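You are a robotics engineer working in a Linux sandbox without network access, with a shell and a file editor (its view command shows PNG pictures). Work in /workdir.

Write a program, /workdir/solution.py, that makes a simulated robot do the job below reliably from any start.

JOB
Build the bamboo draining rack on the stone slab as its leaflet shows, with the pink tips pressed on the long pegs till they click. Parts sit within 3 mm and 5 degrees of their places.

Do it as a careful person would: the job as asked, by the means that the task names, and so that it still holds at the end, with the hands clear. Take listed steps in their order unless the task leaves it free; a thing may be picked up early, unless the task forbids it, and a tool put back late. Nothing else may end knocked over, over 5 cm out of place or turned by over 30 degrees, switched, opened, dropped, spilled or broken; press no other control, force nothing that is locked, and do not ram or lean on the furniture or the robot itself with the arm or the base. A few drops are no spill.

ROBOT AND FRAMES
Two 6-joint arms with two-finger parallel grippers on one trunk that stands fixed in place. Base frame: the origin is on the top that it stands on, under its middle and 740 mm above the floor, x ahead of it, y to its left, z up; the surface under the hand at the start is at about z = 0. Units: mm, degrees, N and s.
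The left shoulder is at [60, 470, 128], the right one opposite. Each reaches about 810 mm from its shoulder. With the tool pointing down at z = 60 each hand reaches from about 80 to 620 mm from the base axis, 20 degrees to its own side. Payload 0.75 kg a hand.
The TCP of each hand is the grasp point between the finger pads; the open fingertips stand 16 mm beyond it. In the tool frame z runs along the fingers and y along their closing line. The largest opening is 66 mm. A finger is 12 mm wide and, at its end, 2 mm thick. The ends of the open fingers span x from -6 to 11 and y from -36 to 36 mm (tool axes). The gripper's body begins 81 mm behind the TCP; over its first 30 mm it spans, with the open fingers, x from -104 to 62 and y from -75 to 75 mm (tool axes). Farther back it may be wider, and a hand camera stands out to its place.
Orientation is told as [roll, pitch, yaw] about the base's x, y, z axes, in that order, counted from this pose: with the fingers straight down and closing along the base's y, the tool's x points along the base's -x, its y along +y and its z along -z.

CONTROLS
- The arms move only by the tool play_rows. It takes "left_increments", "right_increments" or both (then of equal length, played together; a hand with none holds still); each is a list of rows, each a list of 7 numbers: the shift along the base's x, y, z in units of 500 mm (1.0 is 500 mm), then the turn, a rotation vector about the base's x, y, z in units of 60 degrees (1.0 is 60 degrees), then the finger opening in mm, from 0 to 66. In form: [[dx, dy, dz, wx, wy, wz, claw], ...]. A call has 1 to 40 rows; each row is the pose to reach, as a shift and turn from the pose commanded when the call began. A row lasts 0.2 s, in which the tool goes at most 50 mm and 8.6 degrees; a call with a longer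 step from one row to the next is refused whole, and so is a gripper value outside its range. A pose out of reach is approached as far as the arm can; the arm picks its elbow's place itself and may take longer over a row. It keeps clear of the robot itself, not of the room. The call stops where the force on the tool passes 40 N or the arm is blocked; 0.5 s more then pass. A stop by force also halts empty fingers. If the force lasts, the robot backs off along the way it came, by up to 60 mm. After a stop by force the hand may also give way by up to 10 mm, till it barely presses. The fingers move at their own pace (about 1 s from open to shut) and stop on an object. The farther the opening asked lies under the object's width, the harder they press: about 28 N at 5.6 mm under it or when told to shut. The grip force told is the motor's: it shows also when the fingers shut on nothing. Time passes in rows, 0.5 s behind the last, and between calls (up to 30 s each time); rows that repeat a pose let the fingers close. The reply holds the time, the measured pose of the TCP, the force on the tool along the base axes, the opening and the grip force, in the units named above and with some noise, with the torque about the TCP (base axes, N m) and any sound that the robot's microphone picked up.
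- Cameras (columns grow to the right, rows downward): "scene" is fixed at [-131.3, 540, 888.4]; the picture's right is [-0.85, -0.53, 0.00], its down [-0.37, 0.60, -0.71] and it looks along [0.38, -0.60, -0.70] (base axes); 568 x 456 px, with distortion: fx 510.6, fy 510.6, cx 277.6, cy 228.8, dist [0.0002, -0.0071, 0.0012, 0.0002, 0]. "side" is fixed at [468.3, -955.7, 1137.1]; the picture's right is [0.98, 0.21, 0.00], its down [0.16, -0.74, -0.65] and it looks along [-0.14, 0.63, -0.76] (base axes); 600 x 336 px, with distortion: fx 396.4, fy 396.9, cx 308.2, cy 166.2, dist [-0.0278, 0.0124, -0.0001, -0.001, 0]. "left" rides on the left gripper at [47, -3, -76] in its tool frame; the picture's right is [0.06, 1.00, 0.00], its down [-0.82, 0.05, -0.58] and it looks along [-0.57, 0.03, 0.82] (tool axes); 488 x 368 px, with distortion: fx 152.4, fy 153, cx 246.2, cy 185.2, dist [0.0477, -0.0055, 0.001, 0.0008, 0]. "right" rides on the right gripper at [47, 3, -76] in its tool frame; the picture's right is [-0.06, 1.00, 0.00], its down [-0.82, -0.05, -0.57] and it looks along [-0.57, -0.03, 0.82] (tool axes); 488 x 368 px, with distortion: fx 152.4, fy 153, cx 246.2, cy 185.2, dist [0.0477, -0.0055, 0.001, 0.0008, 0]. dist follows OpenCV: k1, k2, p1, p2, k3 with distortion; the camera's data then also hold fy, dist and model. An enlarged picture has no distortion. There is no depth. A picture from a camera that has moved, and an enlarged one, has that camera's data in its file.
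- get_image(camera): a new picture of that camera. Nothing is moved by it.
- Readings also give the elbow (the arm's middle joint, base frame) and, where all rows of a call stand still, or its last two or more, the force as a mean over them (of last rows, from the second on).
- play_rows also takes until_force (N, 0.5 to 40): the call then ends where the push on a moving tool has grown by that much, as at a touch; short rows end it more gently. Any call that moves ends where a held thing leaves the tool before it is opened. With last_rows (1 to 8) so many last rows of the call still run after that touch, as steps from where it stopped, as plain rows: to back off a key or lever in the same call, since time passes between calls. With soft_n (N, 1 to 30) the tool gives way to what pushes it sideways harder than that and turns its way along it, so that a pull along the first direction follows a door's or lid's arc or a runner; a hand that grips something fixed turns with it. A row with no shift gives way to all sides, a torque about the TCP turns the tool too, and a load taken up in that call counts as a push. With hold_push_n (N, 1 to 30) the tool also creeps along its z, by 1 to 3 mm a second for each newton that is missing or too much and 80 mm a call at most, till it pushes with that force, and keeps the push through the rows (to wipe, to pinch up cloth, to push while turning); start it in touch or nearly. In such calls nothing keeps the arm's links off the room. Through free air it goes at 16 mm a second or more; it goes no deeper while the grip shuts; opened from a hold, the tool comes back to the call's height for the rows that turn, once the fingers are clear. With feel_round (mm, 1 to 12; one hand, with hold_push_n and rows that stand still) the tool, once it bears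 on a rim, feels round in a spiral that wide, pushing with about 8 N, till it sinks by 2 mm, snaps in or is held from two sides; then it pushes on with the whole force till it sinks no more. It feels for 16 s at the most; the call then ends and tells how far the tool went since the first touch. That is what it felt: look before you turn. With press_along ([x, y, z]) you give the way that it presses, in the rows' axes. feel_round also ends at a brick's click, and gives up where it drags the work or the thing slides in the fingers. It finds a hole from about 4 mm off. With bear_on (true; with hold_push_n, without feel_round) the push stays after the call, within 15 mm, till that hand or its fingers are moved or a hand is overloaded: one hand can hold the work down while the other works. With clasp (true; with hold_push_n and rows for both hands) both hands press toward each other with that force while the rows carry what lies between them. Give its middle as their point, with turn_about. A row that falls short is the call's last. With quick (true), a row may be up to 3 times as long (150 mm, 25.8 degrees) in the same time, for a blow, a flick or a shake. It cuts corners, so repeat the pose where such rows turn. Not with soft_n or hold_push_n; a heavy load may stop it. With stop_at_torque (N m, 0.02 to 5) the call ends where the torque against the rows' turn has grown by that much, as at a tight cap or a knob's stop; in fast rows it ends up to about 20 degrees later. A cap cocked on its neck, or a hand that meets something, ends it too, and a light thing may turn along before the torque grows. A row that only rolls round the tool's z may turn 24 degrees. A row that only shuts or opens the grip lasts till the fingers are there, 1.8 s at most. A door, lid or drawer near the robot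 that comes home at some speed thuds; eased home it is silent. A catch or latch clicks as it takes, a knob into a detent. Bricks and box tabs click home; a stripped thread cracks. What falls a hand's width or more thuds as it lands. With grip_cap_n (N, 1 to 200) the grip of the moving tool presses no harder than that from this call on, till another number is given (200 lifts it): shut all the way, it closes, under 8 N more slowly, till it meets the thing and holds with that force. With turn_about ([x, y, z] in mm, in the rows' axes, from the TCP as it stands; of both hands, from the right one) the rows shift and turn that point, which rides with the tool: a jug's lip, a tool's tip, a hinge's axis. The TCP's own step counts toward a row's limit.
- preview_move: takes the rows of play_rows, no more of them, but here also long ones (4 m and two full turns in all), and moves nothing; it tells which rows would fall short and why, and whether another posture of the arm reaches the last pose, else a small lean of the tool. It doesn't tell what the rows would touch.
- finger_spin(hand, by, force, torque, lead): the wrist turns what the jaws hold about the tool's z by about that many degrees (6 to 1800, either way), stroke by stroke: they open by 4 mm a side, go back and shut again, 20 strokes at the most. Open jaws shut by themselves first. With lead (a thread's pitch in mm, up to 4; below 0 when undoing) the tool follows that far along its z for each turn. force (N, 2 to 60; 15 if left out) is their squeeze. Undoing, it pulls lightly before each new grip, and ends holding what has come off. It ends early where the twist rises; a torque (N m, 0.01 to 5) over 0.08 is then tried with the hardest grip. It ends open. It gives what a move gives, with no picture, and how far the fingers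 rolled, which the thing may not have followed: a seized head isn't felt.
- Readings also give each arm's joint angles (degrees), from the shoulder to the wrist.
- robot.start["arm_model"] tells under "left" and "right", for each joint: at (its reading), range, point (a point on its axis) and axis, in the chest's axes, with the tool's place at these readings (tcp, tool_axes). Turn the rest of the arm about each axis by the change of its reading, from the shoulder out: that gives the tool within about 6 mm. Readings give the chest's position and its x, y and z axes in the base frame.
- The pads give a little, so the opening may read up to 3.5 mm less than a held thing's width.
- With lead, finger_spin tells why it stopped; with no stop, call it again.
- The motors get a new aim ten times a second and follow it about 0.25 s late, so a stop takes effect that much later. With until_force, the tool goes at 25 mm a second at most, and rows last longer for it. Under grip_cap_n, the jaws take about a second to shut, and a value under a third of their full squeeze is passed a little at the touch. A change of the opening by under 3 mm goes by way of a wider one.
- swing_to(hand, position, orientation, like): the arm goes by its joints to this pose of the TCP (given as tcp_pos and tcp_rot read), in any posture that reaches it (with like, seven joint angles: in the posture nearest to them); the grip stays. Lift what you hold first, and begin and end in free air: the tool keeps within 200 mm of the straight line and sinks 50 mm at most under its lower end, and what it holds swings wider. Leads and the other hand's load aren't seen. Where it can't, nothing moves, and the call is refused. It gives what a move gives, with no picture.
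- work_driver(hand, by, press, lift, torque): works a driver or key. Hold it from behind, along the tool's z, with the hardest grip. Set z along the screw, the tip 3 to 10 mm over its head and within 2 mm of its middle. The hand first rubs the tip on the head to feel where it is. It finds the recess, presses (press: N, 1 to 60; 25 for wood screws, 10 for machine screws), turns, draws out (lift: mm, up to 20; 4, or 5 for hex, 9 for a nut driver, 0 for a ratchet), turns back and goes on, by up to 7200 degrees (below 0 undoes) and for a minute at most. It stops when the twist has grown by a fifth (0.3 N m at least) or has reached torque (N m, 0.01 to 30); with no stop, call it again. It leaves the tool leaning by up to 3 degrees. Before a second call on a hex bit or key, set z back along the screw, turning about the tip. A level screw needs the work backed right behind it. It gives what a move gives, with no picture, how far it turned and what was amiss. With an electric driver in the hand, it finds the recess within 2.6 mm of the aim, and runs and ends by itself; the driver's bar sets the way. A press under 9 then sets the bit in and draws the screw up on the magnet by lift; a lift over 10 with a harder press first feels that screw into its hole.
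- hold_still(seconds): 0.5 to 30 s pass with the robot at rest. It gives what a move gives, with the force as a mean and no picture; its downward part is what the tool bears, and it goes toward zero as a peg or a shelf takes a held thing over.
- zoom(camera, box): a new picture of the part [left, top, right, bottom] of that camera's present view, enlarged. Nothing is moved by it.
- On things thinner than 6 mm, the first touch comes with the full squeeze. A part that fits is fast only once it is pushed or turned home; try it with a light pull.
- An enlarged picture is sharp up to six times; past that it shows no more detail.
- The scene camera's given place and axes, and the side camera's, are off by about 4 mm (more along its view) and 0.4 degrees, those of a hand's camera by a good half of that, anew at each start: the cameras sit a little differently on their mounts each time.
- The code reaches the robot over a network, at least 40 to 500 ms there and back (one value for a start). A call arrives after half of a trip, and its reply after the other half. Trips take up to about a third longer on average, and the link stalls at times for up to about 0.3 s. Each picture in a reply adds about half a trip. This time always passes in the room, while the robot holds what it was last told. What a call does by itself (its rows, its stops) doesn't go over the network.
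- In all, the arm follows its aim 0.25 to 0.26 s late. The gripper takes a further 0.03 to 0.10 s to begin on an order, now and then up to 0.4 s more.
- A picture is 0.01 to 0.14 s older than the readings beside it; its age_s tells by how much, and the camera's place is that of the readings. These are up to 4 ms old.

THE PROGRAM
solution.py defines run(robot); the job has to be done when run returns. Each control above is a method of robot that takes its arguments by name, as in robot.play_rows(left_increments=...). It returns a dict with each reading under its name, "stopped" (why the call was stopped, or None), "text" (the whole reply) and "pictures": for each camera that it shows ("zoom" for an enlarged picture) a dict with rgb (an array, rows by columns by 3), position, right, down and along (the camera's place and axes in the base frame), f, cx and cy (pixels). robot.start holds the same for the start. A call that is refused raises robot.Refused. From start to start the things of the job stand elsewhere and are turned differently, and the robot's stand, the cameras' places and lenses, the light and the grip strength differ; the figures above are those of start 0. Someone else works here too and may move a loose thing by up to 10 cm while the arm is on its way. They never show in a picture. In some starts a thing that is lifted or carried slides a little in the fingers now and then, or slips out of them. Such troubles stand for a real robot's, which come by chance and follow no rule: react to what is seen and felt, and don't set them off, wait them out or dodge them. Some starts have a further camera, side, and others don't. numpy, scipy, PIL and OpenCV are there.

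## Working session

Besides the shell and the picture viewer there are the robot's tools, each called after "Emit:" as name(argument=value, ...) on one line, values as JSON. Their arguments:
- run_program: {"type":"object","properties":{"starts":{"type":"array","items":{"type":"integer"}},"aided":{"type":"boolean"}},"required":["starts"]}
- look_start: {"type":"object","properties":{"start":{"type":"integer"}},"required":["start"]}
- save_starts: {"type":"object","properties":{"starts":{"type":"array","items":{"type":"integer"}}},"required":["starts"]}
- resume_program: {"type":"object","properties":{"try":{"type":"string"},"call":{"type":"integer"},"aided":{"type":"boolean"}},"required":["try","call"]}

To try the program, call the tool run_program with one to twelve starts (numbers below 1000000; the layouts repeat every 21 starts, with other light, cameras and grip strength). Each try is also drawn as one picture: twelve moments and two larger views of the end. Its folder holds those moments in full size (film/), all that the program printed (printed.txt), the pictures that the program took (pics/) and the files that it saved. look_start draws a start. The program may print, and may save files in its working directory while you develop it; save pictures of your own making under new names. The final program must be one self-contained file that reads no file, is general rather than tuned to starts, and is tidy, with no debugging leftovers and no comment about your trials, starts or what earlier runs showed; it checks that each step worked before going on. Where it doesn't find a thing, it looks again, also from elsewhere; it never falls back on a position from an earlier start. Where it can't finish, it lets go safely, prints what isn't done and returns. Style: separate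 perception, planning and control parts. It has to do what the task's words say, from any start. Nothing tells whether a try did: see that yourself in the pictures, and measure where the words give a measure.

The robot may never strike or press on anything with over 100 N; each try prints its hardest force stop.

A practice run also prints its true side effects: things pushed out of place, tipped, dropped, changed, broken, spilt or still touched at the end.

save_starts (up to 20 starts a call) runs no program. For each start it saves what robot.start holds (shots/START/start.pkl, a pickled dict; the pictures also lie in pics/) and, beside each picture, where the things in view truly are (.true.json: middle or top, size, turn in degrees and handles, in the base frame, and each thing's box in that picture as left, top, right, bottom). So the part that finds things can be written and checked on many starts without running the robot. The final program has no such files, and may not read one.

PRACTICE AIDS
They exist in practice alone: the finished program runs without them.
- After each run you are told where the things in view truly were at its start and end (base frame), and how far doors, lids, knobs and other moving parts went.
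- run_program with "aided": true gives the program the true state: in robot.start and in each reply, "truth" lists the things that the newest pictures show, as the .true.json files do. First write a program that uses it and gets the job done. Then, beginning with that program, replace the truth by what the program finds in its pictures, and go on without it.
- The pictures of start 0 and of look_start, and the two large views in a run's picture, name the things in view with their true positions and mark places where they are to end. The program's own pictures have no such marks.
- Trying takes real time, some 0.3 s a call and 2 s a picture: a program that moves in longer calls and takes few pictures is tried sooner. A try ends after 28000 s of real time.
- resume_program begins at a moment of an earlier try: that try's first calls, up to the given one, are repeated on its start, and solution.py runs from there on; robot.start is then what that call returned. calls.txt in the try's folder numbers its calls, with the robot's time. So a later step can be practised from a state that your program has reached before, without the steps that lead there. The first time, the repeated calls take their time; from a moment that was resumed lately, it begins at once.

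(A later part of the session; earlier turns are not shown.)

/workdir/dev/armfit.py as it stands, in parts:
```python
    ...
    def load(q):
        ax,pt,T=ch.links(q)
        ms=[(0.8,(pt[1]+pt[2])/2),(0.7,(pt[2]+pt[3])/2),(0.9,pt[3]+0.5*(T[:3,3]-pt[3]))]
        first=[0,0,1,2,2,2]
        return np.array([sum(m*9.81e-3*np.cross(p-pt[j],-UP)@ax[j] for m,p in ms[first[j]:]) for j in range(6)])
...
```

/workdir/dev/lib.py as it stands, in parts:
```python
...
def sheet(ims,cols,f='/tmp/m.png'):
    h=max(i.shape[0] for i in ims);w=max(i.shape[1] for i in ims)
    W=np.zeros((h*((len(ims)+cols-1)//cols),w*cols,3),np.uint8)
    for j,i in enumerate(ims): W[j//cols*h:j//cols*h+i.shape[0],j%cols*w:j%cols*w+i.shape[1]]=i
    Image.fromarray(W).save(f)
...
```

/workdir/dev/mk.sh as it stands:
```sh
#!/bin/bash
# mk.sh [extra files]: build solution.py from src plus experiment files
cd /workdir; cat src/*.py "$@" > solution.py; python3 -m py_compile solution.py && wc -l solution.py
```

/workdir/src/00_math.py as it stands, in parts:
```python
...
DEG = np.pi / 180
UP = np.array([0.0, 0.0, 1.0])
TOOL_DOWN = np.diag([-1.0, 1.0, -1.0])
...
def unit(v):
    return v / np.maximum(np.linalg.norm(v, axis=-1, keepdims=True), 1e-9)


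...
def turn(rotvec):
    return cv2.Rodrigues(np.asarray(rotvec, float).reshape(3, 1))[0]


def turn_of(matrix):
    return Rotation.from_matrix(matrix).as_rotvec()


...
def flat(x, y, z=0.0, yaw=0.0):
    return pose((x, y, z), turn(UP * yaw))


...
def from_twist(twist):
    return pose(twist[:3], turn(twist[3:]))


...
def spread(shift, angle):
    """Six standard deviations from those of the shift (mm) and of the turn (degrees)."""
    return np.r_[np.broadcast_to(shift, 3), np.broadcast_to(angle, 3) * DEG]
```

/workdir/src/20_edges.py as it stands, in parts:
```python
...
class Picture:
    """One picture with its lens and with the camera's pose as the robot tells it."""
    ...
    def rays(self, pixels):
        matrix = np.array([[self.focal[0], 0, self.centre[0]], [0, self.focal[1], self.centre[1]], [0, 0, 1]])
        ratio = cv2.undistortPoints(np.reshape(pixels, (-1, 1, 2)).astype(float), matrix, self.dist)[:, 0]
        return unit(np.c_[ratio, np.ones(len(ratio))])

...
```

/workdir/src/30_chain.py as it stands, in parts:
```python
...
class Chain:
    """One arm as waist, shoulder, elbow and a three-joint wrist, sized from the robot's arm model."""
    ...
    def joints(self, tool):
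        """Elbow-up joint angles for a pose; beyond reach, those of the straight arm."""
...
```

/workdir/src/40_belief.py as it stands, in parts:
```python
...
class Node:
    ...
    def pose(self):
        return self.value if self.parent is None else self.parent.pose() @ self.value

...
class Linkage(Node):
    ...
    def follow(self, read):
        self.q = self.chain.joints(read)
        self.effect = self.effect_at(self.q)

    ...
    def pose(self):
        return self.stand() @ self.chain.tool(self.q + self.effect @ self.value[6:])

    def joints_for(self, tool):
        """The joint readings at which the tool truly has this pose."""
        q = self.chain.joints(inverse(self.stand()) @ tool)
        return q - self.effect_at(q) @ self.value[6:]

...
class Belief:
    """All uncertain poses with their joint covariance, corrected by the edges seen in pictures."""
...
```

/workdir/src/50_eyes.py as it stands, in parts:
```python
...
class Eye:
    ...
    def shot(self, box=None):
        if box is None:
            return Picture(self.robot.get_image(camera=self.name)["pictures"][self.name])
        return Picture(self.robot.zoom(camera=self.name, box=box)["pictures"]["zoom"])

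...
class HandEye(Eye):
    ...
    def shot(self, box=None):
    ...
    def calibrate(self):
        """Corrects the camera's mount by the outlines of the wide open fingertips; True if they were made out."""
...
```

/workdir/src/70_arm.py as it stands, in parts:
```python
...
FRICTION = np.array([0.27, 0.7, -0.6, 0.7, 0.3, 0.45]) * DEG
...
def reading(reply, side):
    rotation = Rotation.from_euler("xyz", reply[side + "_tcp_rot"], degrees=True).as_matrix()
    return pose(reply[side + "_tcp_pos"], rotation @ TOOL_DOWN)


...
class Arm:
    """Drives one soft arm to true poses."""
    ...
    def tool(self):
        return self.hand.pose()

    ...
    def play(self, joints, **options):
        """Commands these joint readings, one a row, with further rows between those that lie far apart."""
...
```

```bash
cd /workdir; grep -v "^  look" runs/009_start5/log.txt | cut -c1-150
```

```text
cal True [ 0.23  1.07 -3.22 -0.09 -0.03  0.06]
cal True [ 0.91 -1.05  3.14  0.01  0.16  0.01]
RAIL
   fine [-0.04  0.92 -0.35] [ 0.22 -0.24 -0.1 ]
   fine [-0.36 -1.14 -1.3 ] [-0.23  0.18 -0.01]
   fine [-0.37  0.39  0.4 ] [-0.02 -0.01 -0.01]
 gripped 21.4 31.0 [ 1.11  1.04 -0.02] [-0.32 -0.14 -0.53  0.18  0.   -0.11]
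 held [-0.28 -0.05  0.45 -0.21 -0.36  0.  ]
 lifted [-0.49 -0.12  0.75 -2.42  0.03  0.03] 21.3 [-2.  -1.2 -3.1]
 hover [-3.65  1.62 27.44  0.1   0.74  0.01] [0.46 0.33 0.35 0.35 0.12 0.1 ]
   fine [-0.6   0.3   0.14] [ 0.05 -0.13 -0.29]
 near [ 0.08 -0.68 11.22  0.08  0.06  0.31] [0.48 0.36 0.37 0.32 0.12 0.1 ]
   fine [ 0.3  -1.15  0.1 ] [ 0.16  0.   -0.  ]
   fine [ 0.6  -0.17 -0.4 ] [-0.06  0.29 -0.2 ]
   fine [-0.43  1.36 -0.06] [-0.12 -0.41  0.21]
   fine [ 0.19 -2.51 -0.69] [0.04 0.4  0.29]
 down 4 [-0.85  1.23  6.17  0.33  0.08  0.44] [ 0.47 -0.9   1.36]
 down -4 [-0.93  1.36  0.55  0.22  0.4   0.3 ] [ 0.8  -0.63  3.32]
 down -4 [-0.97  1.27  0.58  0.22  0.5   0.21] [-0.39 -1.11  0.99]
 seen [-0.45  1.25  1.08 -0.07  0.21  0.2 ]
 RESULT rail [ 0.09  1.61  0.87 -1.23 -0.21  0.01] [0.42 0.27 0.41 0.2  0.15 0.09]
RAIL
   fine [-0.68  0.72 -1.5 ] [ 0.04 -0.   -0.01]
   fine [ 1.21 -0.84  0.23] [ 0.02 -0.02 -0.01]
   fine [ 0.11 -0.52 -0.74] [ 0.11  0.07 -0.02]
 gripped 21.5 31.0 [ 2.96  2.1  -0.36] [ 0.22  0.59  0.69 -0.18  0.06 -0.01]
 held [-0.48 -0.07 -0.83  0.19 -0.05  0.06]
 lifted [-0.69 -0.08 -0.58 -1.24 -0.08  0.04] 21.5 [ 2.9  1.8 -1.1]
 hover [ 0.24 -0.99 24.93 -0.46  0.27  0.23] [0.46 0.31 0.36 0.45 0.12 0.1 ]
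   fine [-0.3  -0.95  0.26] [0.05 0.01 0.06]
 near [ 0.75 -0.12 11.36  0.25 -0.03 -0.04] [0.47 0.34 0.37 0.42 0.12 0.1 ]
   fine [ 0.29 -0.35  0.9 ] [-0.14  0.12 -0.12]
   fine [1.21 0.94 1.32] [ 0.18 -0.27  0.17]
   fine [-0.16  0.24 -0.84] [ 0.06  0.01 -0.05]
 down 4 [-0.47  1.    6.15  0.26  0.28  0.09] [ 0.76 -0.43 -0.81]
 down -4 [-0.16  1.48  0.83  0.44  0.39  0.04] [1.41 0.36 1.23]
 down -4 [-0.28  1.56  0.73  0.35  0.49 -0.05] [0.65 0.27 3.45]
 seen [-0.12  1.9   0.79  0.79  0.19  0.16]
 RESULT rail [ 0.33  1.6   0.67 -1.52 -0.18  0.06] [0.43 0.25 0.42 0.21 0.15 0.09]
BAR
   fine [-1.72  1.42 -1.16] [0.48 0.54 0.02]
   fine [-0.82 -0.18 -0.36] [0.05 0.08 0.16]
   fine [1.48 0.26 1.17] [-0.26 -0.31 -0.06]
   fine [-0.04  0.02  0.65] [ 0.05  0.08 -0.04]
 gripped 19.0 31.0 [-0.15  0.64 -0.13] [-0.08 -0.04 -0.75  0.05  0.08 -0.04]
 held [ 0.24 -0.02  0.88 -0.03 -0.21  0.07]
 lifted [ 0.2  -0.1   1.2  -0.06 -0.28  0.08] 19.0 [ 0.4 -0.6 -0.6]
 hover [-2.28 -0.01 23.8   1.18 -0.57  0.09] [0.23 0.47 0.28 1.4  0.28 0.13]
   fine [-0.7   1.28  0.1 ] [-0.28  0.02 -0.18]
 near [-0.47  1.51 17.23  0.4   0.11  0.22] [0.24 0.47 0.28 1.39 0.26 0.13]
   fine [0.93 0.81 1.36] [-0.04 -0.06  0.02]
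   fine [ 0.22  0.03 -1.45] [0.16 0.04 0.02]
   fine [-0.89 -1.44  1.75] [ 0.15 -0.07  0.03]
   fine [-0.07  1.31 -1.58] [-0.45  0.04  0.01]
 down 10 [-0.76 -0.44 13.65 -0.34  0.13  0.18] [-1.13  2.15 -1.16]
 down -4 [ 0.99 -0.17  1.18 -0.62 -0.29  0.31] [ 1.27 -1.72  0.38]
 down -4 [ 0.99 -0.4  -0.11 -0.52 -0.29  0.22] [0.42 0.78 0.09]
 seen [ 1.24 -0.38  0.15 -0.52 -0.18  0.31]
 RESULT bar [ 1.06 -0.96  0.95 -4.08  0.92  0.28] [0.26 0.13 0.45 0.3  0.44 0.11]
BAR
   fine [-1.94  0.84 -0.95] [ 0.36 -0.11 -0.01]
   fine [0.6  0.66 1.06] [-0.06 -0.09 -0.07]
   fine [-0.88 -0.83  0.29] [0.14 0.01 0.04]
   fine [ 0.81  0.23 -1.13] [-0.06  0.21  0.13]
 gripped 19.0 31.1 [-0.08  0.09 -0.06] [ 0.    0.91  1.03 -0.06  0.21  0.14]
 held [-0.92  0.05 -0.95 -0.04 -0.27 -0.02]
 lifted [-0.93  0.04 -0.64 -0.08 -0.48 -0.01] 19.0 [-0.2 -0.1 -2.2]
 hover [-0.03  2.76 24.39  1.74 -0.69  0.22] [0.21 0.44 0.28 1.31 0.26 0.11]
   fine [ 2.6  -0.5   0.17] [ 0.14 -0.58 -0.06]
 near [ 2.96 -0.37 16.98 -0.07 -0.58  0.07] [0.21 0.44 0.28 1.3  0.24 0.11]
   fine [-0.62  1.62 -0.33] [-0.39  0.26  0.14]
   fine [ 0.98 -1.71  2.5 ] [ 0.39 -0.17 -0.14]
   fine [-1.68  1.47 -2.94] [-0.3   0.25  0.12]
   fine [ 1.56 -1.63  2.78] [ 0.28 -0.37 -0.15]
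 down 10 [-0.36 -0.67 12.29 -0.19  0.22  0.28] [ 0.21  0.95 -0.98]
 down -4 [ 0.9   0.13  0.2  -0.39 -0.08  0.13] [ 0.7  -0.71  1.09]
 down -4 [ 0.95  0.42  0.18 -0.38 -0.18  0.23] [ 0.75  0.1  -0.47]
 seen [ 1.22  0.71  0.13 -0.41 -0.08  0.3 ]
 RESULT bar [ 1.45 -0.84  0.71 -3.79  0.84  0.26] [0.21 0.14 0.37 0.28 0.37 0.1 ]
PEG
   fine [ 0.56 -0.88 -0.08] [ 0.31  0.03 -0.11]
   fine [-0.73 -0.14  0.12] [-0.27  0.23 -0.43]
 gripped 10.5 31.9 [1.37 0.12 0.43] [ 0.07  0.17 -0.28 -0.15  0.11 -0.16]
 held [-0.14 -0.06  0.32  0.16 -0.14  0.18]
 lifted [ 0.09 -0.13  1.04  0.3   0.02  0.17] 10.6 [-0.9 -0.2 -0.9]
 hover [-0.98  1.72 27.23 -0.65  0.58  0.12] [0.48 0.13 0.45 0.1  0.36 1.86]
   fine [ 0.57 -0.75 -0.5 ] [0.09 0.33 0.01]
 near [-0.25 -1.19 24.23 -0.12  0.43 -0.04] [0.42 0.12 0.43 0.09 0.34 1.86]
   fine [-1.05 -1.2  -2.19] [-0.14  0.34 -0.05]
   fine [0.87 0.97 1.14] [ 0.13 -0.26  0.01]
   fine [0.35 0.37 0.14] [ 0.12 -0.26 -0.  ]
   fine [-1.24  0.97  0.25] [-0.12  0.13 -0.04]
 down 18 [ 0.86 -1.34 18.94 -0.02 -0.35 -0.04] [1.17 2.97 0.53]
 down -4 [ 0.7  -1.77 -0.34  0.11 -0.55  0.01] [0.61 1.14 0.72]
 down -4 [ 0.02 -2.63 -2.55 -0.05 -0.15 -0.27] [ 0.26 -0.04 -0.63]
 seen [ 0.81 -1.75 -3.16  0.22 -0.32 -0.39]
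 RESULT long peg [ 1.68 -1.76 -3.56 -0.09  0.07 -0.36] [0.98 0.16 0.92 0.11 0.68 1.5 ]
PEG
   fine [-1.74 -1.73 -1.61] [-0.16  0.52 -0.16]
   fine [0.27 0.59 1.13] [ 0.21 -0.41 -0.08]
   fine [ 0.33  0.02 -1.25] [-0.3   0.24  0.33]
   fine [1.77 0.93 2.72] [ 0.33 -0.7  -0.09]
 gripped 10.6 30.9 [0.09 0.05 0.54] [-2.19 -0.18 -1.76  0.23 -0.61 -0.08]
 held [ 4.08 -0.12  2.58 -0.28  0.7   0.11]
 lifted [ 4.22 -0.13  2.5   0.15  0.31 -0.05] 10.6 [0.4 0.8 0.2]
 hover [ 0.13  3.3  30.16 -0.2   0.36 -0.19] [0.65 0.16 0.51 0.12 0.39 1.87]
   fine [1.48 0.1  0.74] [ 0.13 -0.04 -0.37]
 near [ 0.68 -1.57 25.7  -0.24  0.02  0.24] [0.52 0.14 0.51 0.11 0.34 1.87]
   fine [-0.08 -2.06  1.41] [0.15 0.03 0.11]
   fine [-0.95 -1.12 -2.23] [ 0.03  0.34 -0.17]
   fine [0.56 3.19 1.98] [-0.15 -0.5   0.27]
   fine [ 0.5  -0.61 -0.82] [ 0.04  0.14 -0.18]
 down 18 [ 0.24 -0.59 18.49 -0.01 -0.17 -0.04] [ 0.3   0.45 -0.29]
 down -4 [ 0.77  0.11 -1.54  0.13 -0.38 -0.08] [ 0.06  0.37 -0.13]
 down -4 [-1.37 -0.45 -3.23 -0.03 -0.06  0.05] [-0.1  -0.44 -0.3 ]
 seen [-2.26 -0.18 -2.84  0.53  0.38  0.12]
 RESULT long peg [-2.73 -0.04 -2.44  0.53  1.51  0.08] [1.15 0.22 1.14 0.14 0.71 1.5 ]
```

View /workdir/runs/009_start5/film.png

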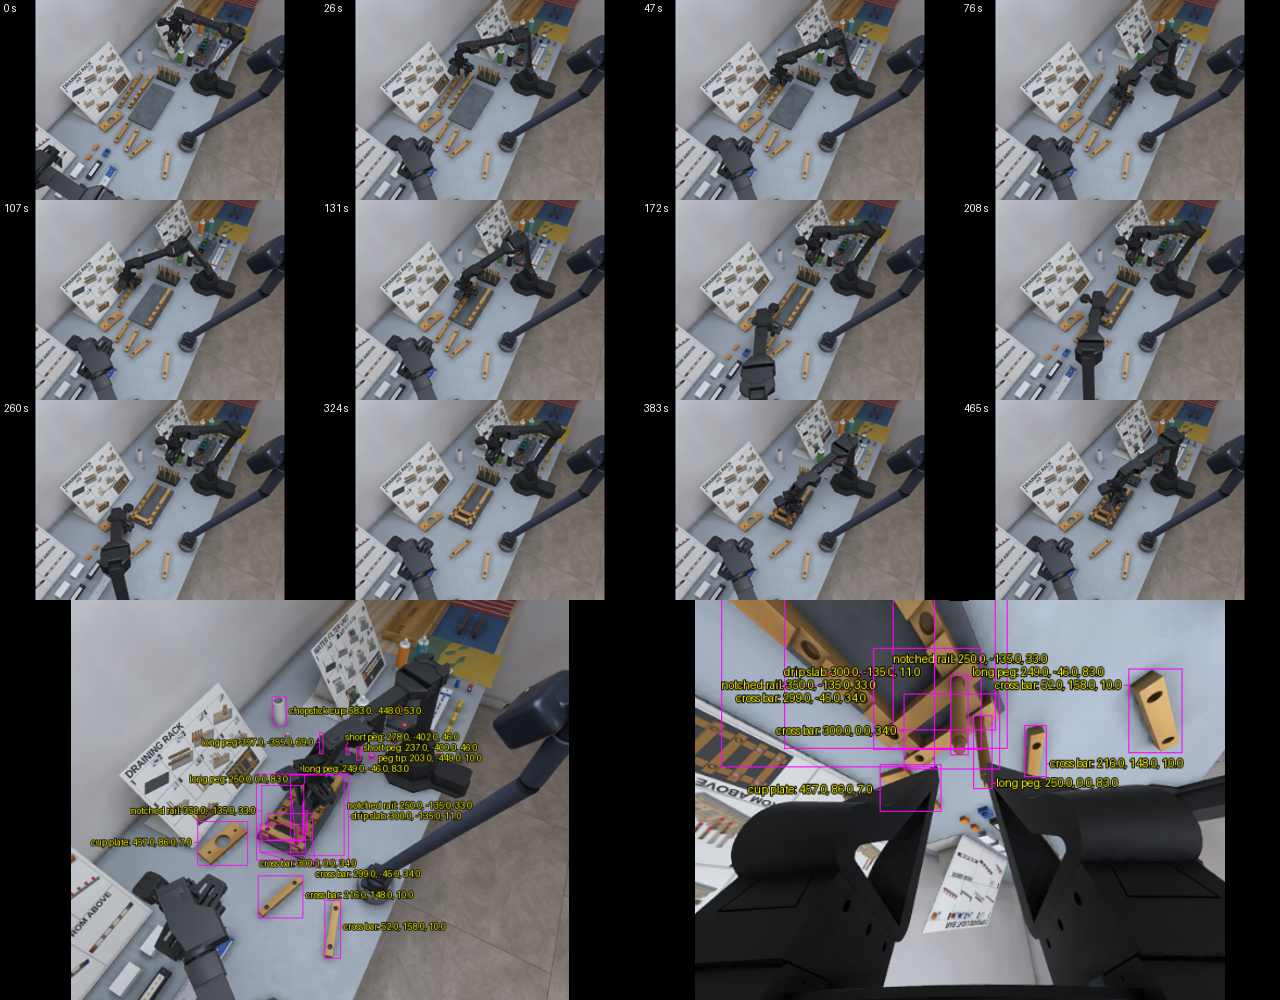

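```bash
cd /workdir
cat > dev/ov.py <<'E'
import sys,cv2,numpy as np
d=sys.argv[1]; ns=[int(x) for x in sys.argv[2:]]
ims=[cv2.imread(f'/workdir/runs/{d}/ov/{n:03}.jpg') for n in ns]; cols=3 if len(ims)>4 else 2
h=max(i.shape[0] for i in ims);w=max(i.shape[1] for i in ims)
W=np.zeros((h*((len(ims)+cols-1)//cols),w*cols,3),np.uint8)
for j,i in enumerate(ims): W[j//cols*h:j//cols*h+i.shape[0],j%cols*w:j%cols*w+i.shape[1]]=i
if W.shape[1]>1600: W=cv2.resize(W,None,fx=1600/W.shape[1],fy=1600/W.shape[1],interpolation=cv2.INTER_AREA)
cv2.imwrite('/tmp/m.png',W)
E
grep "look" runs/009_start5/log.txt | sed -n '1,15p;27,40p;51,76p' | cut -c1-170; python3 dev/ov.py 009_start5 1 4 7 8 11 13
```

```text
  look 1 right f152 0.21s slab:1.00 rail:0.79 rail:0.73 bar:0.77 bar:0.94 longp:0.56 short:1.00 short:1.00 holde:1.00
  look 2 left f152 0.18s slab:1.00 bar:0.83 bar:0.89 bar:0.87 plate:0.97
  look 3 right f152 0.29s slab:0.10 rail:0.95 rail:0.69 bar:0.68 bar:0.82 plate:0.97
  look 4 right f462 0.05s rail:0.79 rail:0.98
  look 5 right f426 0.10s rail:1.00 rail:1.00
  look 6 right f152 0.06s slab:0.80 rail:0.99 rail:0.68 bar:0.72 plate:0.96
  look 7 right f431 0.05s rail:1.00 rail:1.00
  look 8 right f152 0.10s slab:0.00 rail:0.97 rail:0.92 bar:0.87 bar:0.72
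  look 9 right f466 0.08s slab:0.00 rail:1.00
  look 10 right f463 0.07s slab:0.00 rail:1.00
  look 11 right f463 0.19s slab:0.00 rail:0.98
  look 12 right f152 0.23s slab:0.00 rail:0.95 rail:0.81 bar:0.94 bar:0.94 bar:0.89
  look 13 right f463 0.10s slab:0.00 rail:1.00
  look 14 right f152 0.05s rail:1.00 bar:0.96 plate:0.97
  look 15 right f462 0.08s rail:0.95
  look 27 left f404 0.10s bar:1.00 bar:0.94
  look 28 left f152 0.07s rail:0.89 rail:0.88 bar:0.95 bar:0.99 bar:0.96 plate:0.95
  look 29 left f408 0.07s bar:0.74 bar:0.92 bar:0.74
  look 30 left f152 0.10s slab:1.00 rail:0.96 rail:0.67 bar:1.00 bar:0.95 bar:0.36 plate:1.00
  look 31 left f402 0.05s slab:1.00 rail:0.90 bar:0.83
  look 32 left f462 0.07s slab:1.00 rail:0.94 bar:0.93
  look 33 left f429 0.10s slab:0.97 rail:0.39 bar:0.96
  look 34 left f152 0.07s slab:1.00 rail:0.91 rail:0.88 bar:0.96 bar:1.00 bar:0.97 plate:0.94
  look 35 left f431 0.09s slab:0.98 rail:0.75 rail:0.26 bar:1.00
  look 36 left f152 0.07s slab:0.54 rail:0.94 rail:0.91 bar:0.99 bar:0.97 bar:0.81 plate:1.00
  look 37 left f420 0.04s bar:0.92 plate:1.00
  look 38 left f402 0.11s bar:0.93
  look 39 left f152 0.07s slab:1.00 rail:0.92 bar:1.00 bar:0.89 bar:0.97 plate:1.00
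  look 40 left f409 0.05s bar:0.95 plate:0.97
  look 51 right f465 0.13s slab:1.00 rail:1.00 longp:0.85 longp:0.00 longp:0.00 longp:0.00 short:0.00 short:0.09 short:0.00 holde:0.00
  look 52 right f152 0.08s slab:0.77 rail:0.96 rail:1.00 bar:0.87 bar:0.77 bar:0.95 bar:0.75 longp:0.91 plate:1.00
  look 53 right f467 0.08s slab:1.00 rail:0.99 rail:1.00 bar:0.95 bar:0.75 bar:0.78 longp:0.97
  look 54 right f467 0.09s slab:1.00 rail:0.98 rail:0.96 bar:0.92 bar:0.76 bar:0.79 longp:0.97
  look 55 right f466 0.10s slab:1.00 rail:0.93 rail:1.00 bar:0.97 bar:0.51 bar:0.80 longp:0.94
  look 56 right f152 0.07s slab:1.00 rail:0.92 rail:0.99 bar:0.78 bar:0.76 bar:0.95 bar:0.80 longp:0.69 plate:1.00
  look 57 right f465 0.08s slab:1.00 rail:0.88 rail:0.97 bar:0.98 bar:0.54 bar:0.80 longp:0.96
  look 58 right f152 0.14s slab:0.71 rail:0.94 rail:0.87 bar:0.96 longp:0.06 longp:0.00 longp:0.00 short:0.00 short:0.06 short:0.00 holde:0.00
  look 59 right f462 0.10s rail:0.97 rail:0.88 longp:0.05 longp:0.00 longp:0.00 short:0.08 short:0.00 holde:0.00
  look 60 right f462 0.30s rail:1.00 longp:0.75 longp:0.11 longp:0.20 short:0.01 short:0.00 holde:0.01
  look 61 right f152 0.10s slab:0.64 rail:0.87 bar:0.82 longp:0.53 longp:0.00 longp:0.00 short:0.00 short:0.01 short:0.02 holde:0.03
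  look 62 right f462 0.14s rail:0.98 rail:1.00 longp:0.75 longp:0.00 longp:0.00 short:0.00 short:0.05 short:0.00 holde:0.00
  look 63 right f152 0.07s slab:1.00 rail:0.96 rail:0.95 bar:0.87 bar:0.88 bar:0.95 bar:0.82 longp:1.00 longp:0.56 plate:1.00
  look 64 right f465 0.10s slab:1.00 rail:0.98 rail:0.97 bar:0.84 bar:0.50 bar:0.76 longp:0.94 longp:0.46
  look 65 right f465 0.09s slab:1.00 rail:0.99 rail:1.00 bar:0.81 bar:0.64 bar:0.76 longp:0.93 longp:0.57
  look 66 right f464 0.08s slab:1.00 rail:0.98 rail:1.00 bar:1.00 bar:0.62 bar:0.69 longp:0.36 longp:0.56
  look 67 right f152 0.07s slab:1.00 rail:0.97 rail:0.95 bar:0.86 bar:0.94 bar:0.97 bar:0.81 longp:0.71 longp:0.52 plate:1.00
  look 68 right f465 0.09s slab:0.49 rail:0.64 rail:0.58 bar:0.57 bar:0.49 bar:0.54 longp:0.55 longp:0.53
```

View /tmp/m.png

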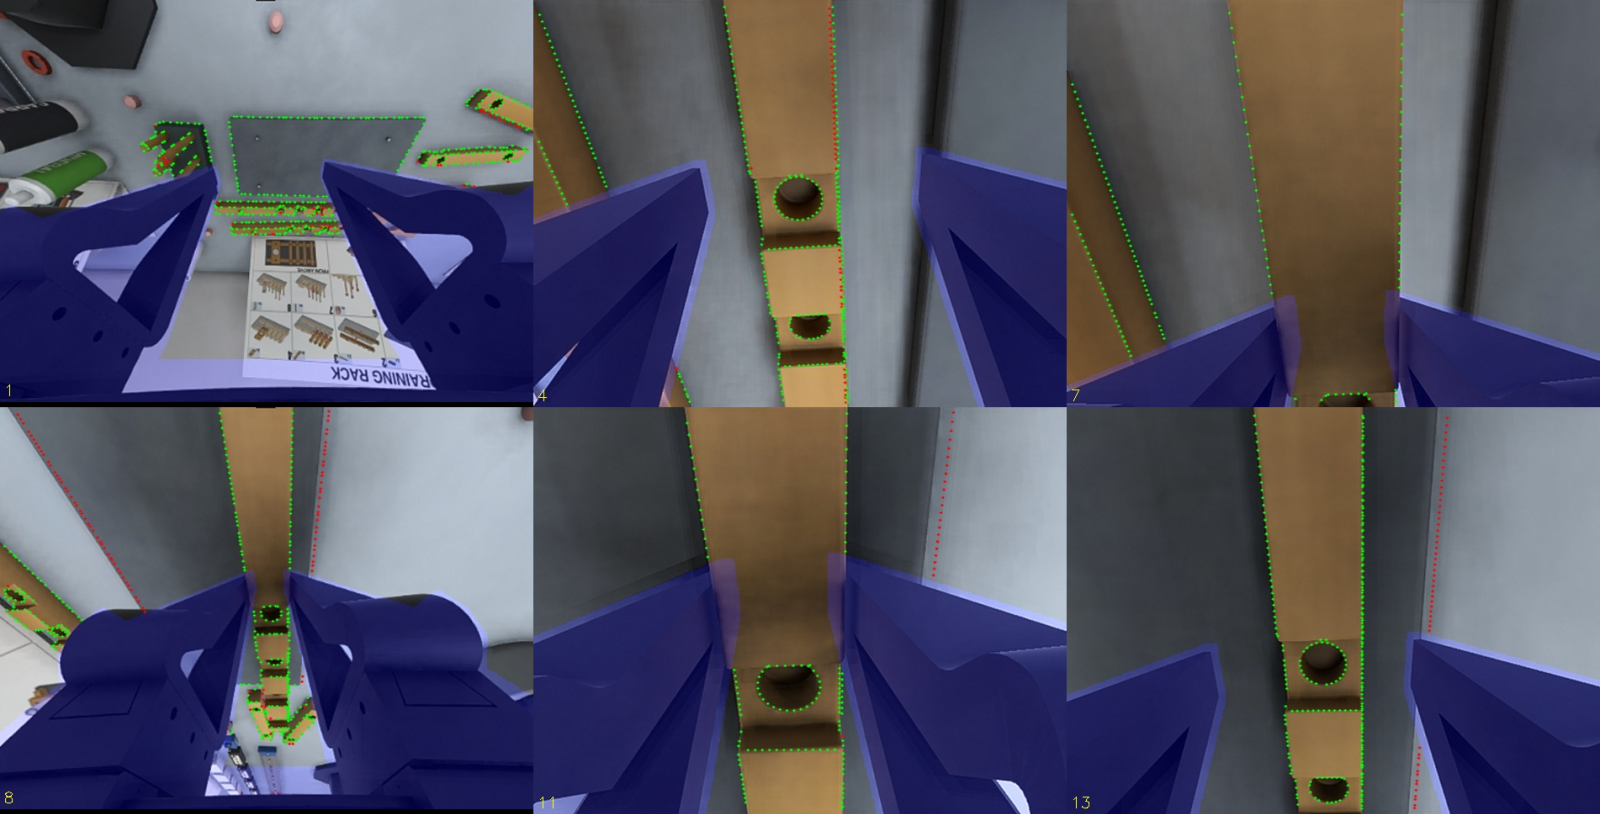

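```bash
cd /workdir; python3 dev/ov.py 009_start5 47 48 49 51 53 55
```

```text
(no output)
```

View /tmp/m.png

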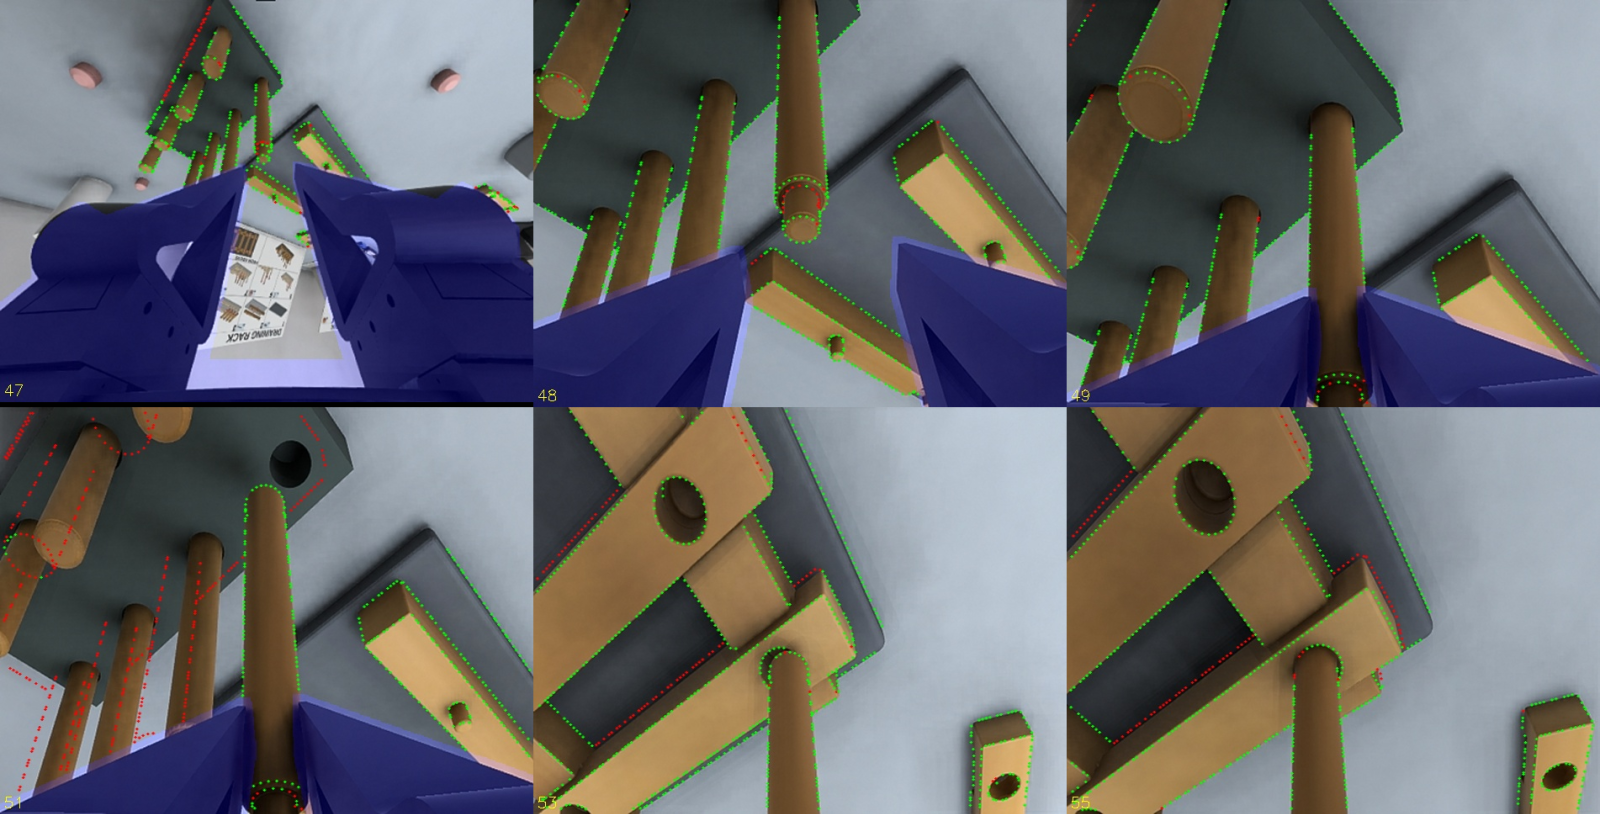

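```bash
cd /workdir; cat > dev/x4.py <<'E'

import pickle
def run(robot):
    B=Belief(); a=Arm(robot,B,'right'); ch=a.chain
    def line(b,n):
        s0=a.command; w=turn_of(b[:3,:3]@s0[:3,:3].T)
        return [ch.joints(pose(s0[:3,3]+(b[:3,3]-s0[:3,3])*s,turn(w*s)@s0[:3,:3])) for s in np.linspace(0,1,n+1)[1:]]
    a.play(line(pose((300,-140,270),TOOL_DOWN),8))
    h=FRICTION; rng=np.random.default_rng(1); log=[]
    sq=lambda a0,a1,n,r:np.repeat(np.linspace(a0,a1,n)*(-1.)**np.arange(n),r)
    pats={'p2 2.4-.9 x10':sq(2.4,.9,10,1),'p2 1.6-.4 x12':sq(1.6,.4,12,1),'p2 2-.3 x18':sq(2,.3,18,1),
          'p4 1.3-.4 x16':sq(1.3,.4,8,2),'p3':np.linspace(1.8,.4,15)*np.sin(np.arange(15)*2*np.pi/3+.5),
          'ramp':np.array([-2,-2,-1,0,.3,.6,.8,.9,1,1,1])}
    for P in ((350,30,100),(230,-200,100)):
      T0=pose(P,turn(UP*1.)@TOOL_DOWN); a.play(line(T0,12))
      for name,pat in pats.items():
        for i in range(8):
            T=T0@from_twist(rng.uniform(-1,1,6)*spread(3,.5)); q=ch.joints(T)
            a.play([q+h*x for x in pat]+[q]); log.append((name+str(P[0]),T,reading(a.reply,'right'),a.reply['clock'],0))
    pickle.dump((log,robot.start['arm_model'],robot.start['chest position']),open('log.pkl','wb'))
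E
dev/mk.sh dev/x4.py
cat > dev/sett.py <<'E'
exec(open('/workdir/dev/lib.py').read())
for f in sys.argv[1:]:
    log,am,chest=pickle.load(open(f'runs/{f}/log.pkl','rb')); ch=Chain(am['right'],np.array(chest))
    for n in dict.fromkeys(l[0] for l in log):
        L=[l for l in log if l[0]==n]
        d=np.array([l[2][:3,3]-l[1][:3,3] for l in L]); dq=np.array([(ch.joints(l[2])-ch.joints(l[1]))/DEG for l in L])
        print(f'{n:18}',d.mean(0).round(1),d.std(0),dq.mean(0),dq.std(0))
E
```

```text
1027 solution.py
```

Emit:
run_program(starts=[5,13], aided=true)

```text
start 5: the program ran to its end; ended at 361 s after 99 calls; force stops 0; side effects: none; picture: runs/010_start5/film.png
truly, at the start (base frame, mm): drip slab middle [300.0, -135.0, 11.0], turned -90.0 degrees; notched rail middle [418.0, -200.0, 19.0], turned -89.0 degrees; notched rail middle [484.0, -171.0, 19.0], turned -86.0 degrees; cross bar middle [216.0, 148.0, 10.0], turned -18.0 degrees; cross bar middle [282.0, 131.0, 10.0], turned -176.0 degrees; cross bar middle [52.0, 158.0, 10.0], turned 18.0 degrees; cross bar middle [358.0, 114.0, 10.0], turned 2.0 degrees; long peg middle [248.0, -361.0, 69.0], turned -91.0 degrees; long peg middle [289.0, -361.0, 69.0], turned -91.0 degrees; long peg middle [330.0, -362.0, 69.0], turned -91.0 degrees; long peg middle [371.0, -363.0, 69.0], turned -91.0 degrees; short peg middle [247.0, -405.0, 46.0], turned -91.0 degrees; short peg middle [288.0, -405.0, 46.0], turned -91.0 degrees; short peg middle [329.0, -406.0, 46.0], turned -91.0 degrees; short peg middle [370.0, -407.0, 46.0], turned -91.0 degrees; cup plate middle [457.0, 86.0, 7.0], turned -13.0 degrees
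truly, at the end (base frame, mm): drip slab middle [300.0, -135.0, 11.0], turned -90.0 degrees; notched rail middle [418.0, -200.0, 19.0], turned -89.0 degrees; notched rail middle [484.0, -171.0, 19.0], turned -86.0 degrees; cross bar middle [216.0, 148.0, 10.0], turned -18.0 degrees; cross bar middle [282.0, 131.0, 10.0], turned -176.0 degrees; cross bar middle [52.0, 158.0, 10.0], turned 18.0 degrees; cross bar middle [358.0, 114.0, 10.0], turned 2.0 degrees; long peg middle [248.0, -361.0, 69.0], turned -91.0 degrees; long peg middle [289.0, -361.0, 69.0], turned -91.0 degrees; long peg middle [330.0, -362.0, 69.0], turned -91.0 degrees; long peg middle [371.0, -363.0, 69.0], turned -91.0 degrees; short peg middle [247.0, -405.0, 46.0], turned -91.0 degrees; short peg middle [370.0, -407.0, 46.0], turned -91.0 degrees; cup plate middle [457.0, 86.0, 7.0], turned -13.0 degrees; chopstick cup middle [583.0, -448.0, 53.0], turned 85.0 degrees; peg tip middle [203.0, -449.0, 10.0], turned 138.0 degrees

start 13: the program ran to its end; ended at 365 s after 99 calls; force stops 0; side effects: none; picture: runs/010_start13/film.png
truly, at the start (base frame, mm): drip slab middle [310.0, -129.0, 11.0], turned -90.0 degrees; notched rail middle [430.0, -143.0, 19.0], turned -92.0 degrees; notched rail middle [494.0, -153.0, 19.0], turned -89.0 degrees; cross bar middle [137.0, 213.0, 10.0], turned -155.0 degrees; cross bar middle [259.0, 164.0, 10.0], turned 22.0 degrees; cross bar middle [104.0, 12.0, 10.0], turned -163.0 degrees; cross bar middle [401.0, 140.0, 10.0], turned 13.0 degrees; long peg middle [185.0, -324.0, 69.0], turned -104.0 degrees; long peg middle [224.0, -333.0, 69.0], turned -104.0 degrees; long peg middle [264.0, -343.0, 69.0], turned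 -104.0 degrees; long peg middle [304.0, -353.0, 69.0], turned -104.0 degrees; short peg middle [174.0, -367.0, 46.0], turned -104.0 degrees; short peg middle [214.0, -376.0, 46.0], turned -104.0 degrees; short peg middle [254.0, -386.0, 46.0], turned -104.0 degrees; short peg middle [294.0, -395.0, 46.0], turned -104.0 degrees; cup plate middle [522.0, 166.0, 7.0], turned -82.0 degrees
truly, at the end (base frame, mm): drip slab middle [310.0, -129.0, 11.0], turned -90.0 degrees; notched rail middle [430.0, -143.0, 19.0], turned -92.0 degrees; notched rail middle [494.0, -153.0, 19.0], turned -89.0 degrees; cross bar middle [137.0, 213.0, 10.0], turned -155.0 degrees; cross bar middle [259.0, 164.0, 10.0], turned 22.0 degrees; cross bar middle [104.0, 12.0, 10.0], turned -163.0 degrees; cross bar middle [401.0, 140.0, 10.0], turned 13.0 degrees; long peg middle [185.0, -324.0, 69.0], turned -104.0 degrees; long peg middle [224.0, -333.0, 69.0], turned -104.0 degrees; long peg middle [264.0, -343.0, 69.0], turned -104.0 degrees; long peg middle [304.0, -353.0, 69.0], turned -104.0 degrees; short peg middle [174.0, -367.0, 46.0], turned -104.0 degrees; short peg middle [254.0, -386.0, 46.0], turned -104.0 degrees; short peg middle [294.0, -395.0, 46.0], turned -104.0 degrees; cup plate middle [522.0, 166.0, 7.0], turned -82.0 degrees; chopstick cup middle [454.0, -362.0, 53.0], turned 16.0 degrees
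```

```bash
cd /workdir; python3 dev/sett.py 010_start5 010_start13
```

```text
p2 2.4-.9 x10350   [ -0.6  -1.8 -13.9] [0.46 0.9  3.  ] [ 0.   -0.5   3.68 -0.11 -2.12 -0.15] [0.07 0.7  1.6  0.11 0.79 0.09]
p2 1.6-.4 x12350   [ -1.1  -2.3 -15.3] [1.27 0.93 3.73] [-0.   -0.52  3.98 -0.04 -2.2  -0.1 ] [0.12 0.45 1.16 0.1  0.7  0.06]
p2 2-.3 x18350     [ -0.2  -2.4 -15.9] [0.7  0.75 3.67] [-0.08 -0.45  3.99 -0.06 -2.27 -0.05] [0.08 0.96 2.05 0.06 1.05 0.07]
p4 1.3-.4 x16350   [  0.1  -2.6 -16. ] [0.64 0.34 3.54] [-0.07 -0.74  4.56 -0.18 -2.59 -0.11] [0.04 0.98 2.11 0.07 1.   0.12]
p3350              [ -0.   -2.4 -13.1] [0.47 1.14 5.04] [-0.11 -1.37  5.26 -0.02 -2.88 -0.07] [0.09 1.1  1.71 0.09 0.94 0.09]
ramp350            [ -0.3  -2.1 -13.5] [0.57 0.44 3.24] [-0.1  -0.55  3.7   0.07 -2.05 -0.09] [0.04 0.88 1.28 0.12 0.66 0.15]
p2 2.4-.9 x10230   [-0.6 -3.2 -1.8] [0.57 0.6  0.51] [-0.2  -0.24  0.66 -0.05 -0.2  -0.29] [0.08 0.05 0.13 0.14 0.12 0.14]
p2 1.6-.4 x12230   [-0.9 -3.  -2. ] [0.68 0.56 0.42] [-0.1  -0.15  0.59 -0.09 -0.08 -0.17] [0.09 0.06 0.08 0.09 0.1  0.1 ]
p2 2-.3 x18230     [-0.7 -3.  -2. ] [0.5  0.44 0.43] [-0.15 -0.15  0.6  -0.06 -0.14 -0.24] [0.08 0.11 0.08 0.08 0.08 0.09]
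p4 1.3-.4 x16230   [-1.1 -2.9 -2.1] [0.58 0.56 0.45] [-0.08 -0.12  0.6  -0.05 -0.09 -0.28] [0.08 0.07 0.1  0.12 0.11 0.09]
p3230              [-1.2 -3.4 -1.8] [0.27 0.67 0.39] [-0.12 -0.25  0.67 -0.06 -0.07 -0.22] [0.07 0.06 0.07 0.1  0.16 0.16]
ramp230            [-1.8 -2.1 -2.7] [0.46 0.48 0.43] [-0.12  0.06  0.51  0.33 -0.07 -0.2 ] [0.06 0.06 0.07 0.13 0.18 0.09]
p2 2.4-.9 x10350   [ -2.4  -2.8 -13.4] [0.75 0.65 3.61] [ 0.06 -1.53  5.62  0.01 -2.9   0.01] [0.06 1.16 2.24 0.06 1.23 0.07]
p2 1.6-.4 x12350   [ -2.5  -2.9 -13.7] [1.51 0.82 3.38] [ 0.02 -1.38  5.38  0.14 -2.74  0.  ] [0.17 0.82 1.88 0.08 0.98 0.06]
p2 2-.3 x18350     [ -2.1  -2.8 -11.2] [0.71 0.91 2.48] [-0.03 -1.64  5.4   0.18 -2.74  0.05] [0.12 1.41 3.05 0.08 1.58 0.05]
p4 1.3-.4 x16350   [ -1.7  -3.1 -13.2] [0.59 0.64 1.98] [-0.05 -1.69  5.88  0.12 -3.03 -0.01] [0.03 1.23 2.32 0.13 1.25 0.04]
p3350              [ -1.7  -2.9 -14.4] [1.06 0.76 4.22] [-0.05 -2.42  7.59  0.14 -3.98  0.01] [0.11 1.45 2.74 0.06 1.39 0.06]
ramp350            [ -1.7  -2.6 -12.3] [0.75 0.61 4.39] [-0.1  -1.54  5.43  0.36 -2.83  0.17] [0.07 0.64 1.45 0.07 0.84 0.09]
p2 2.4-.9 x10230   [-2.2 -3.6 -1.4] [0.7  0.41 0.31] [-0.04 -0.4   0.76  0.06  0.01 -0.16] [0.1  0.04 0.08 0.1  0.07 0.12]
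p2 1.6-.4 x12230   [-2.6 -3.3 -1.6] [0.31 0.69 0.2 ] [-0.03 -0.3   0.69  0.19  0.09 -0.14] [0.12 0.07 0.11 0.07 0.08 0.08]
p2 2-.3 x18230     [-2.4 -3.4 -1.4] [0.38 0.56 0.19] [-0.07 -0.36  0.71  0.2   0.06 -0.27] [0.11 0.07 0.06 0.04 0.1  0.13]
p4 1.3-.4 x16230   [-2.4 -3.3 -1.4] [0.58 0.48 0.28] [-0.05 -0.34  0.71  0.18  0.03 -0.22] [0.07 0.06 0.08 0.08 0.11 0.1 ]
p3230              [-2.7 -3.9 -1.3] [0.24 0.49 0.39] [-0.03 -0.47  0.82  0.11  0.08 -0.22] [0.06 0.05 0.05 0.05 0.1  0.14]
ramp230            [-2.7 -2.7 -1.7] [0.39 0.41 0.32] [-0.14 -0.22  0.62  0.51  0.09 -0.09] [0.08 0.07 0.07 0.11 0.12 0.17]
```

```bash
cd /workdir
cat > /tmp/a.py <<'E'
exec(open('/workdir/dev/lib.py').read())
S=pickle.load(open('shots/0/start.pkl','rb')); p=Picture(S['pictures']['scene']); o=p.told[:3,3]
ray=lambda u,v:p.told[:3,:3]@p.rays(np.array([[u,v]]))[0]
gr=lambda u,v:o-ray(u,v)*o[2]/ray(u,v)[2]
for bl,br,tl,tr in (((152,277),(250,192),(48,165),(196,76)),):
    a,b=gr(*bl),gr(*br); d=unit(b-a); print(a,b,np.linalg.norm(b-a))
    for c,t in((a,tl),(b,tr)): r=ray(*t); print(o+r*((c-o)@d)/(r@d))
ims=[cv2.resize(np.array(Image.open(f'shots/{k}/pics/'+sorted(x for x in os.listdir(f'shots/{k}/pics') if x.endswith('side.png'))[0]))[:,:,:3],None,fx=1.3,fy=1.3,interpolation=cv2.INTER_CUBIC) for k in (0,3,13,7)]
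sheet(ims,2)
E
python3 /tmp/a.py
```

```text
[503.44  61.03   0.  ] [ 481.67 -299.68    0.  ] 361.3731632973957
[780.27  44.33 193.03]
[ 630.6  -308.67  290.19]
```

View /tmp/m.png

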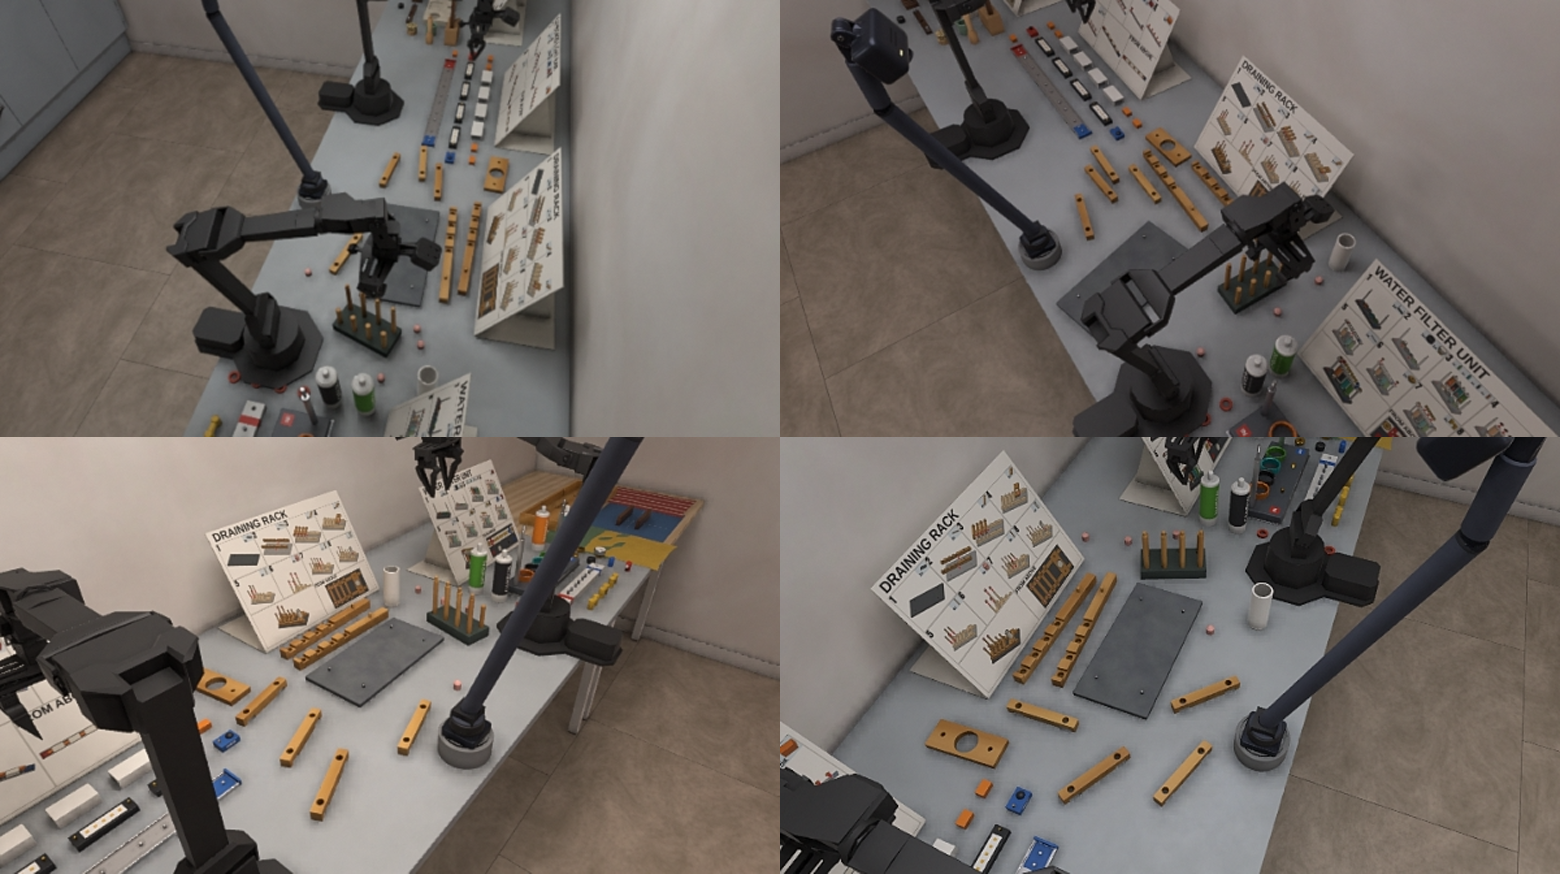

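```bash
cd /workdir; cat > dev/x5.py <<'E'

import pickle
class Rec:
    def __init__(s,r): s.r=r; s.start=r.start; s.Refused=r.Refused; s.log=[]
    def __getattr__(s,n):
        def f(**k):
            r=getattr(s.r,n)(**k); s.log.append((n,k,r)); return r
        return f
def line(arm,b,step=35):
    a=arm.tool(); qa,qb=arm.joints_for(a),arm.joints_for(b)
    n=int(max(np.linalg.norm(b[:3,3]-a[:3,3])/step,np.abs(qb-qa).max()/(7*DEG)))+1
    return [pose(a[:3,3]+(b[:3,3]-a[:3,3])*s,arm.chain.tool(qa+(qb-qa)*s)[:3,:3]) for s in np.linspace(0,1,n+1)[1:-1]]+[b]
def run(robot):
    robot=Rec(robot); B=Belief(); R=Arm(robot,B,'right'); L=Arm(robot,B,'left')
    for arm,views in((R,((5,250,-5),(45,250,-5),(85,230,-5),(70,430,10),(52,460,12),(28,460,12),(5,430,5),(10,260,0))),(L,((-20,430,10),(-38,460,12),(-60,450,10),(-85,300,0),(-55,300,0)))):
        T=arm.tool(); T[2,3]=290; arm.follow(line(arm,T))
        for b,r,t in views:
            T=flat(*arm.chain.shoulder[:2],290,b*DEG)@pose((r,0,0),turn((0,-t*DEG,0))@TOOL_DOWN)
            arm.follow(line(arm,T)+[T]); arm.eye.shot()
            if r<=300: arm.eye.calibrate()
    pickle.dump((robot.start,robot.log),open('log.pkl','wb'))
E
dev/mk.sh dev/x5.py; df -h /workdir | tail -1
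```

```text
1028 solution.py
/dev/vda        252G  1.9G   80G   3% /
```

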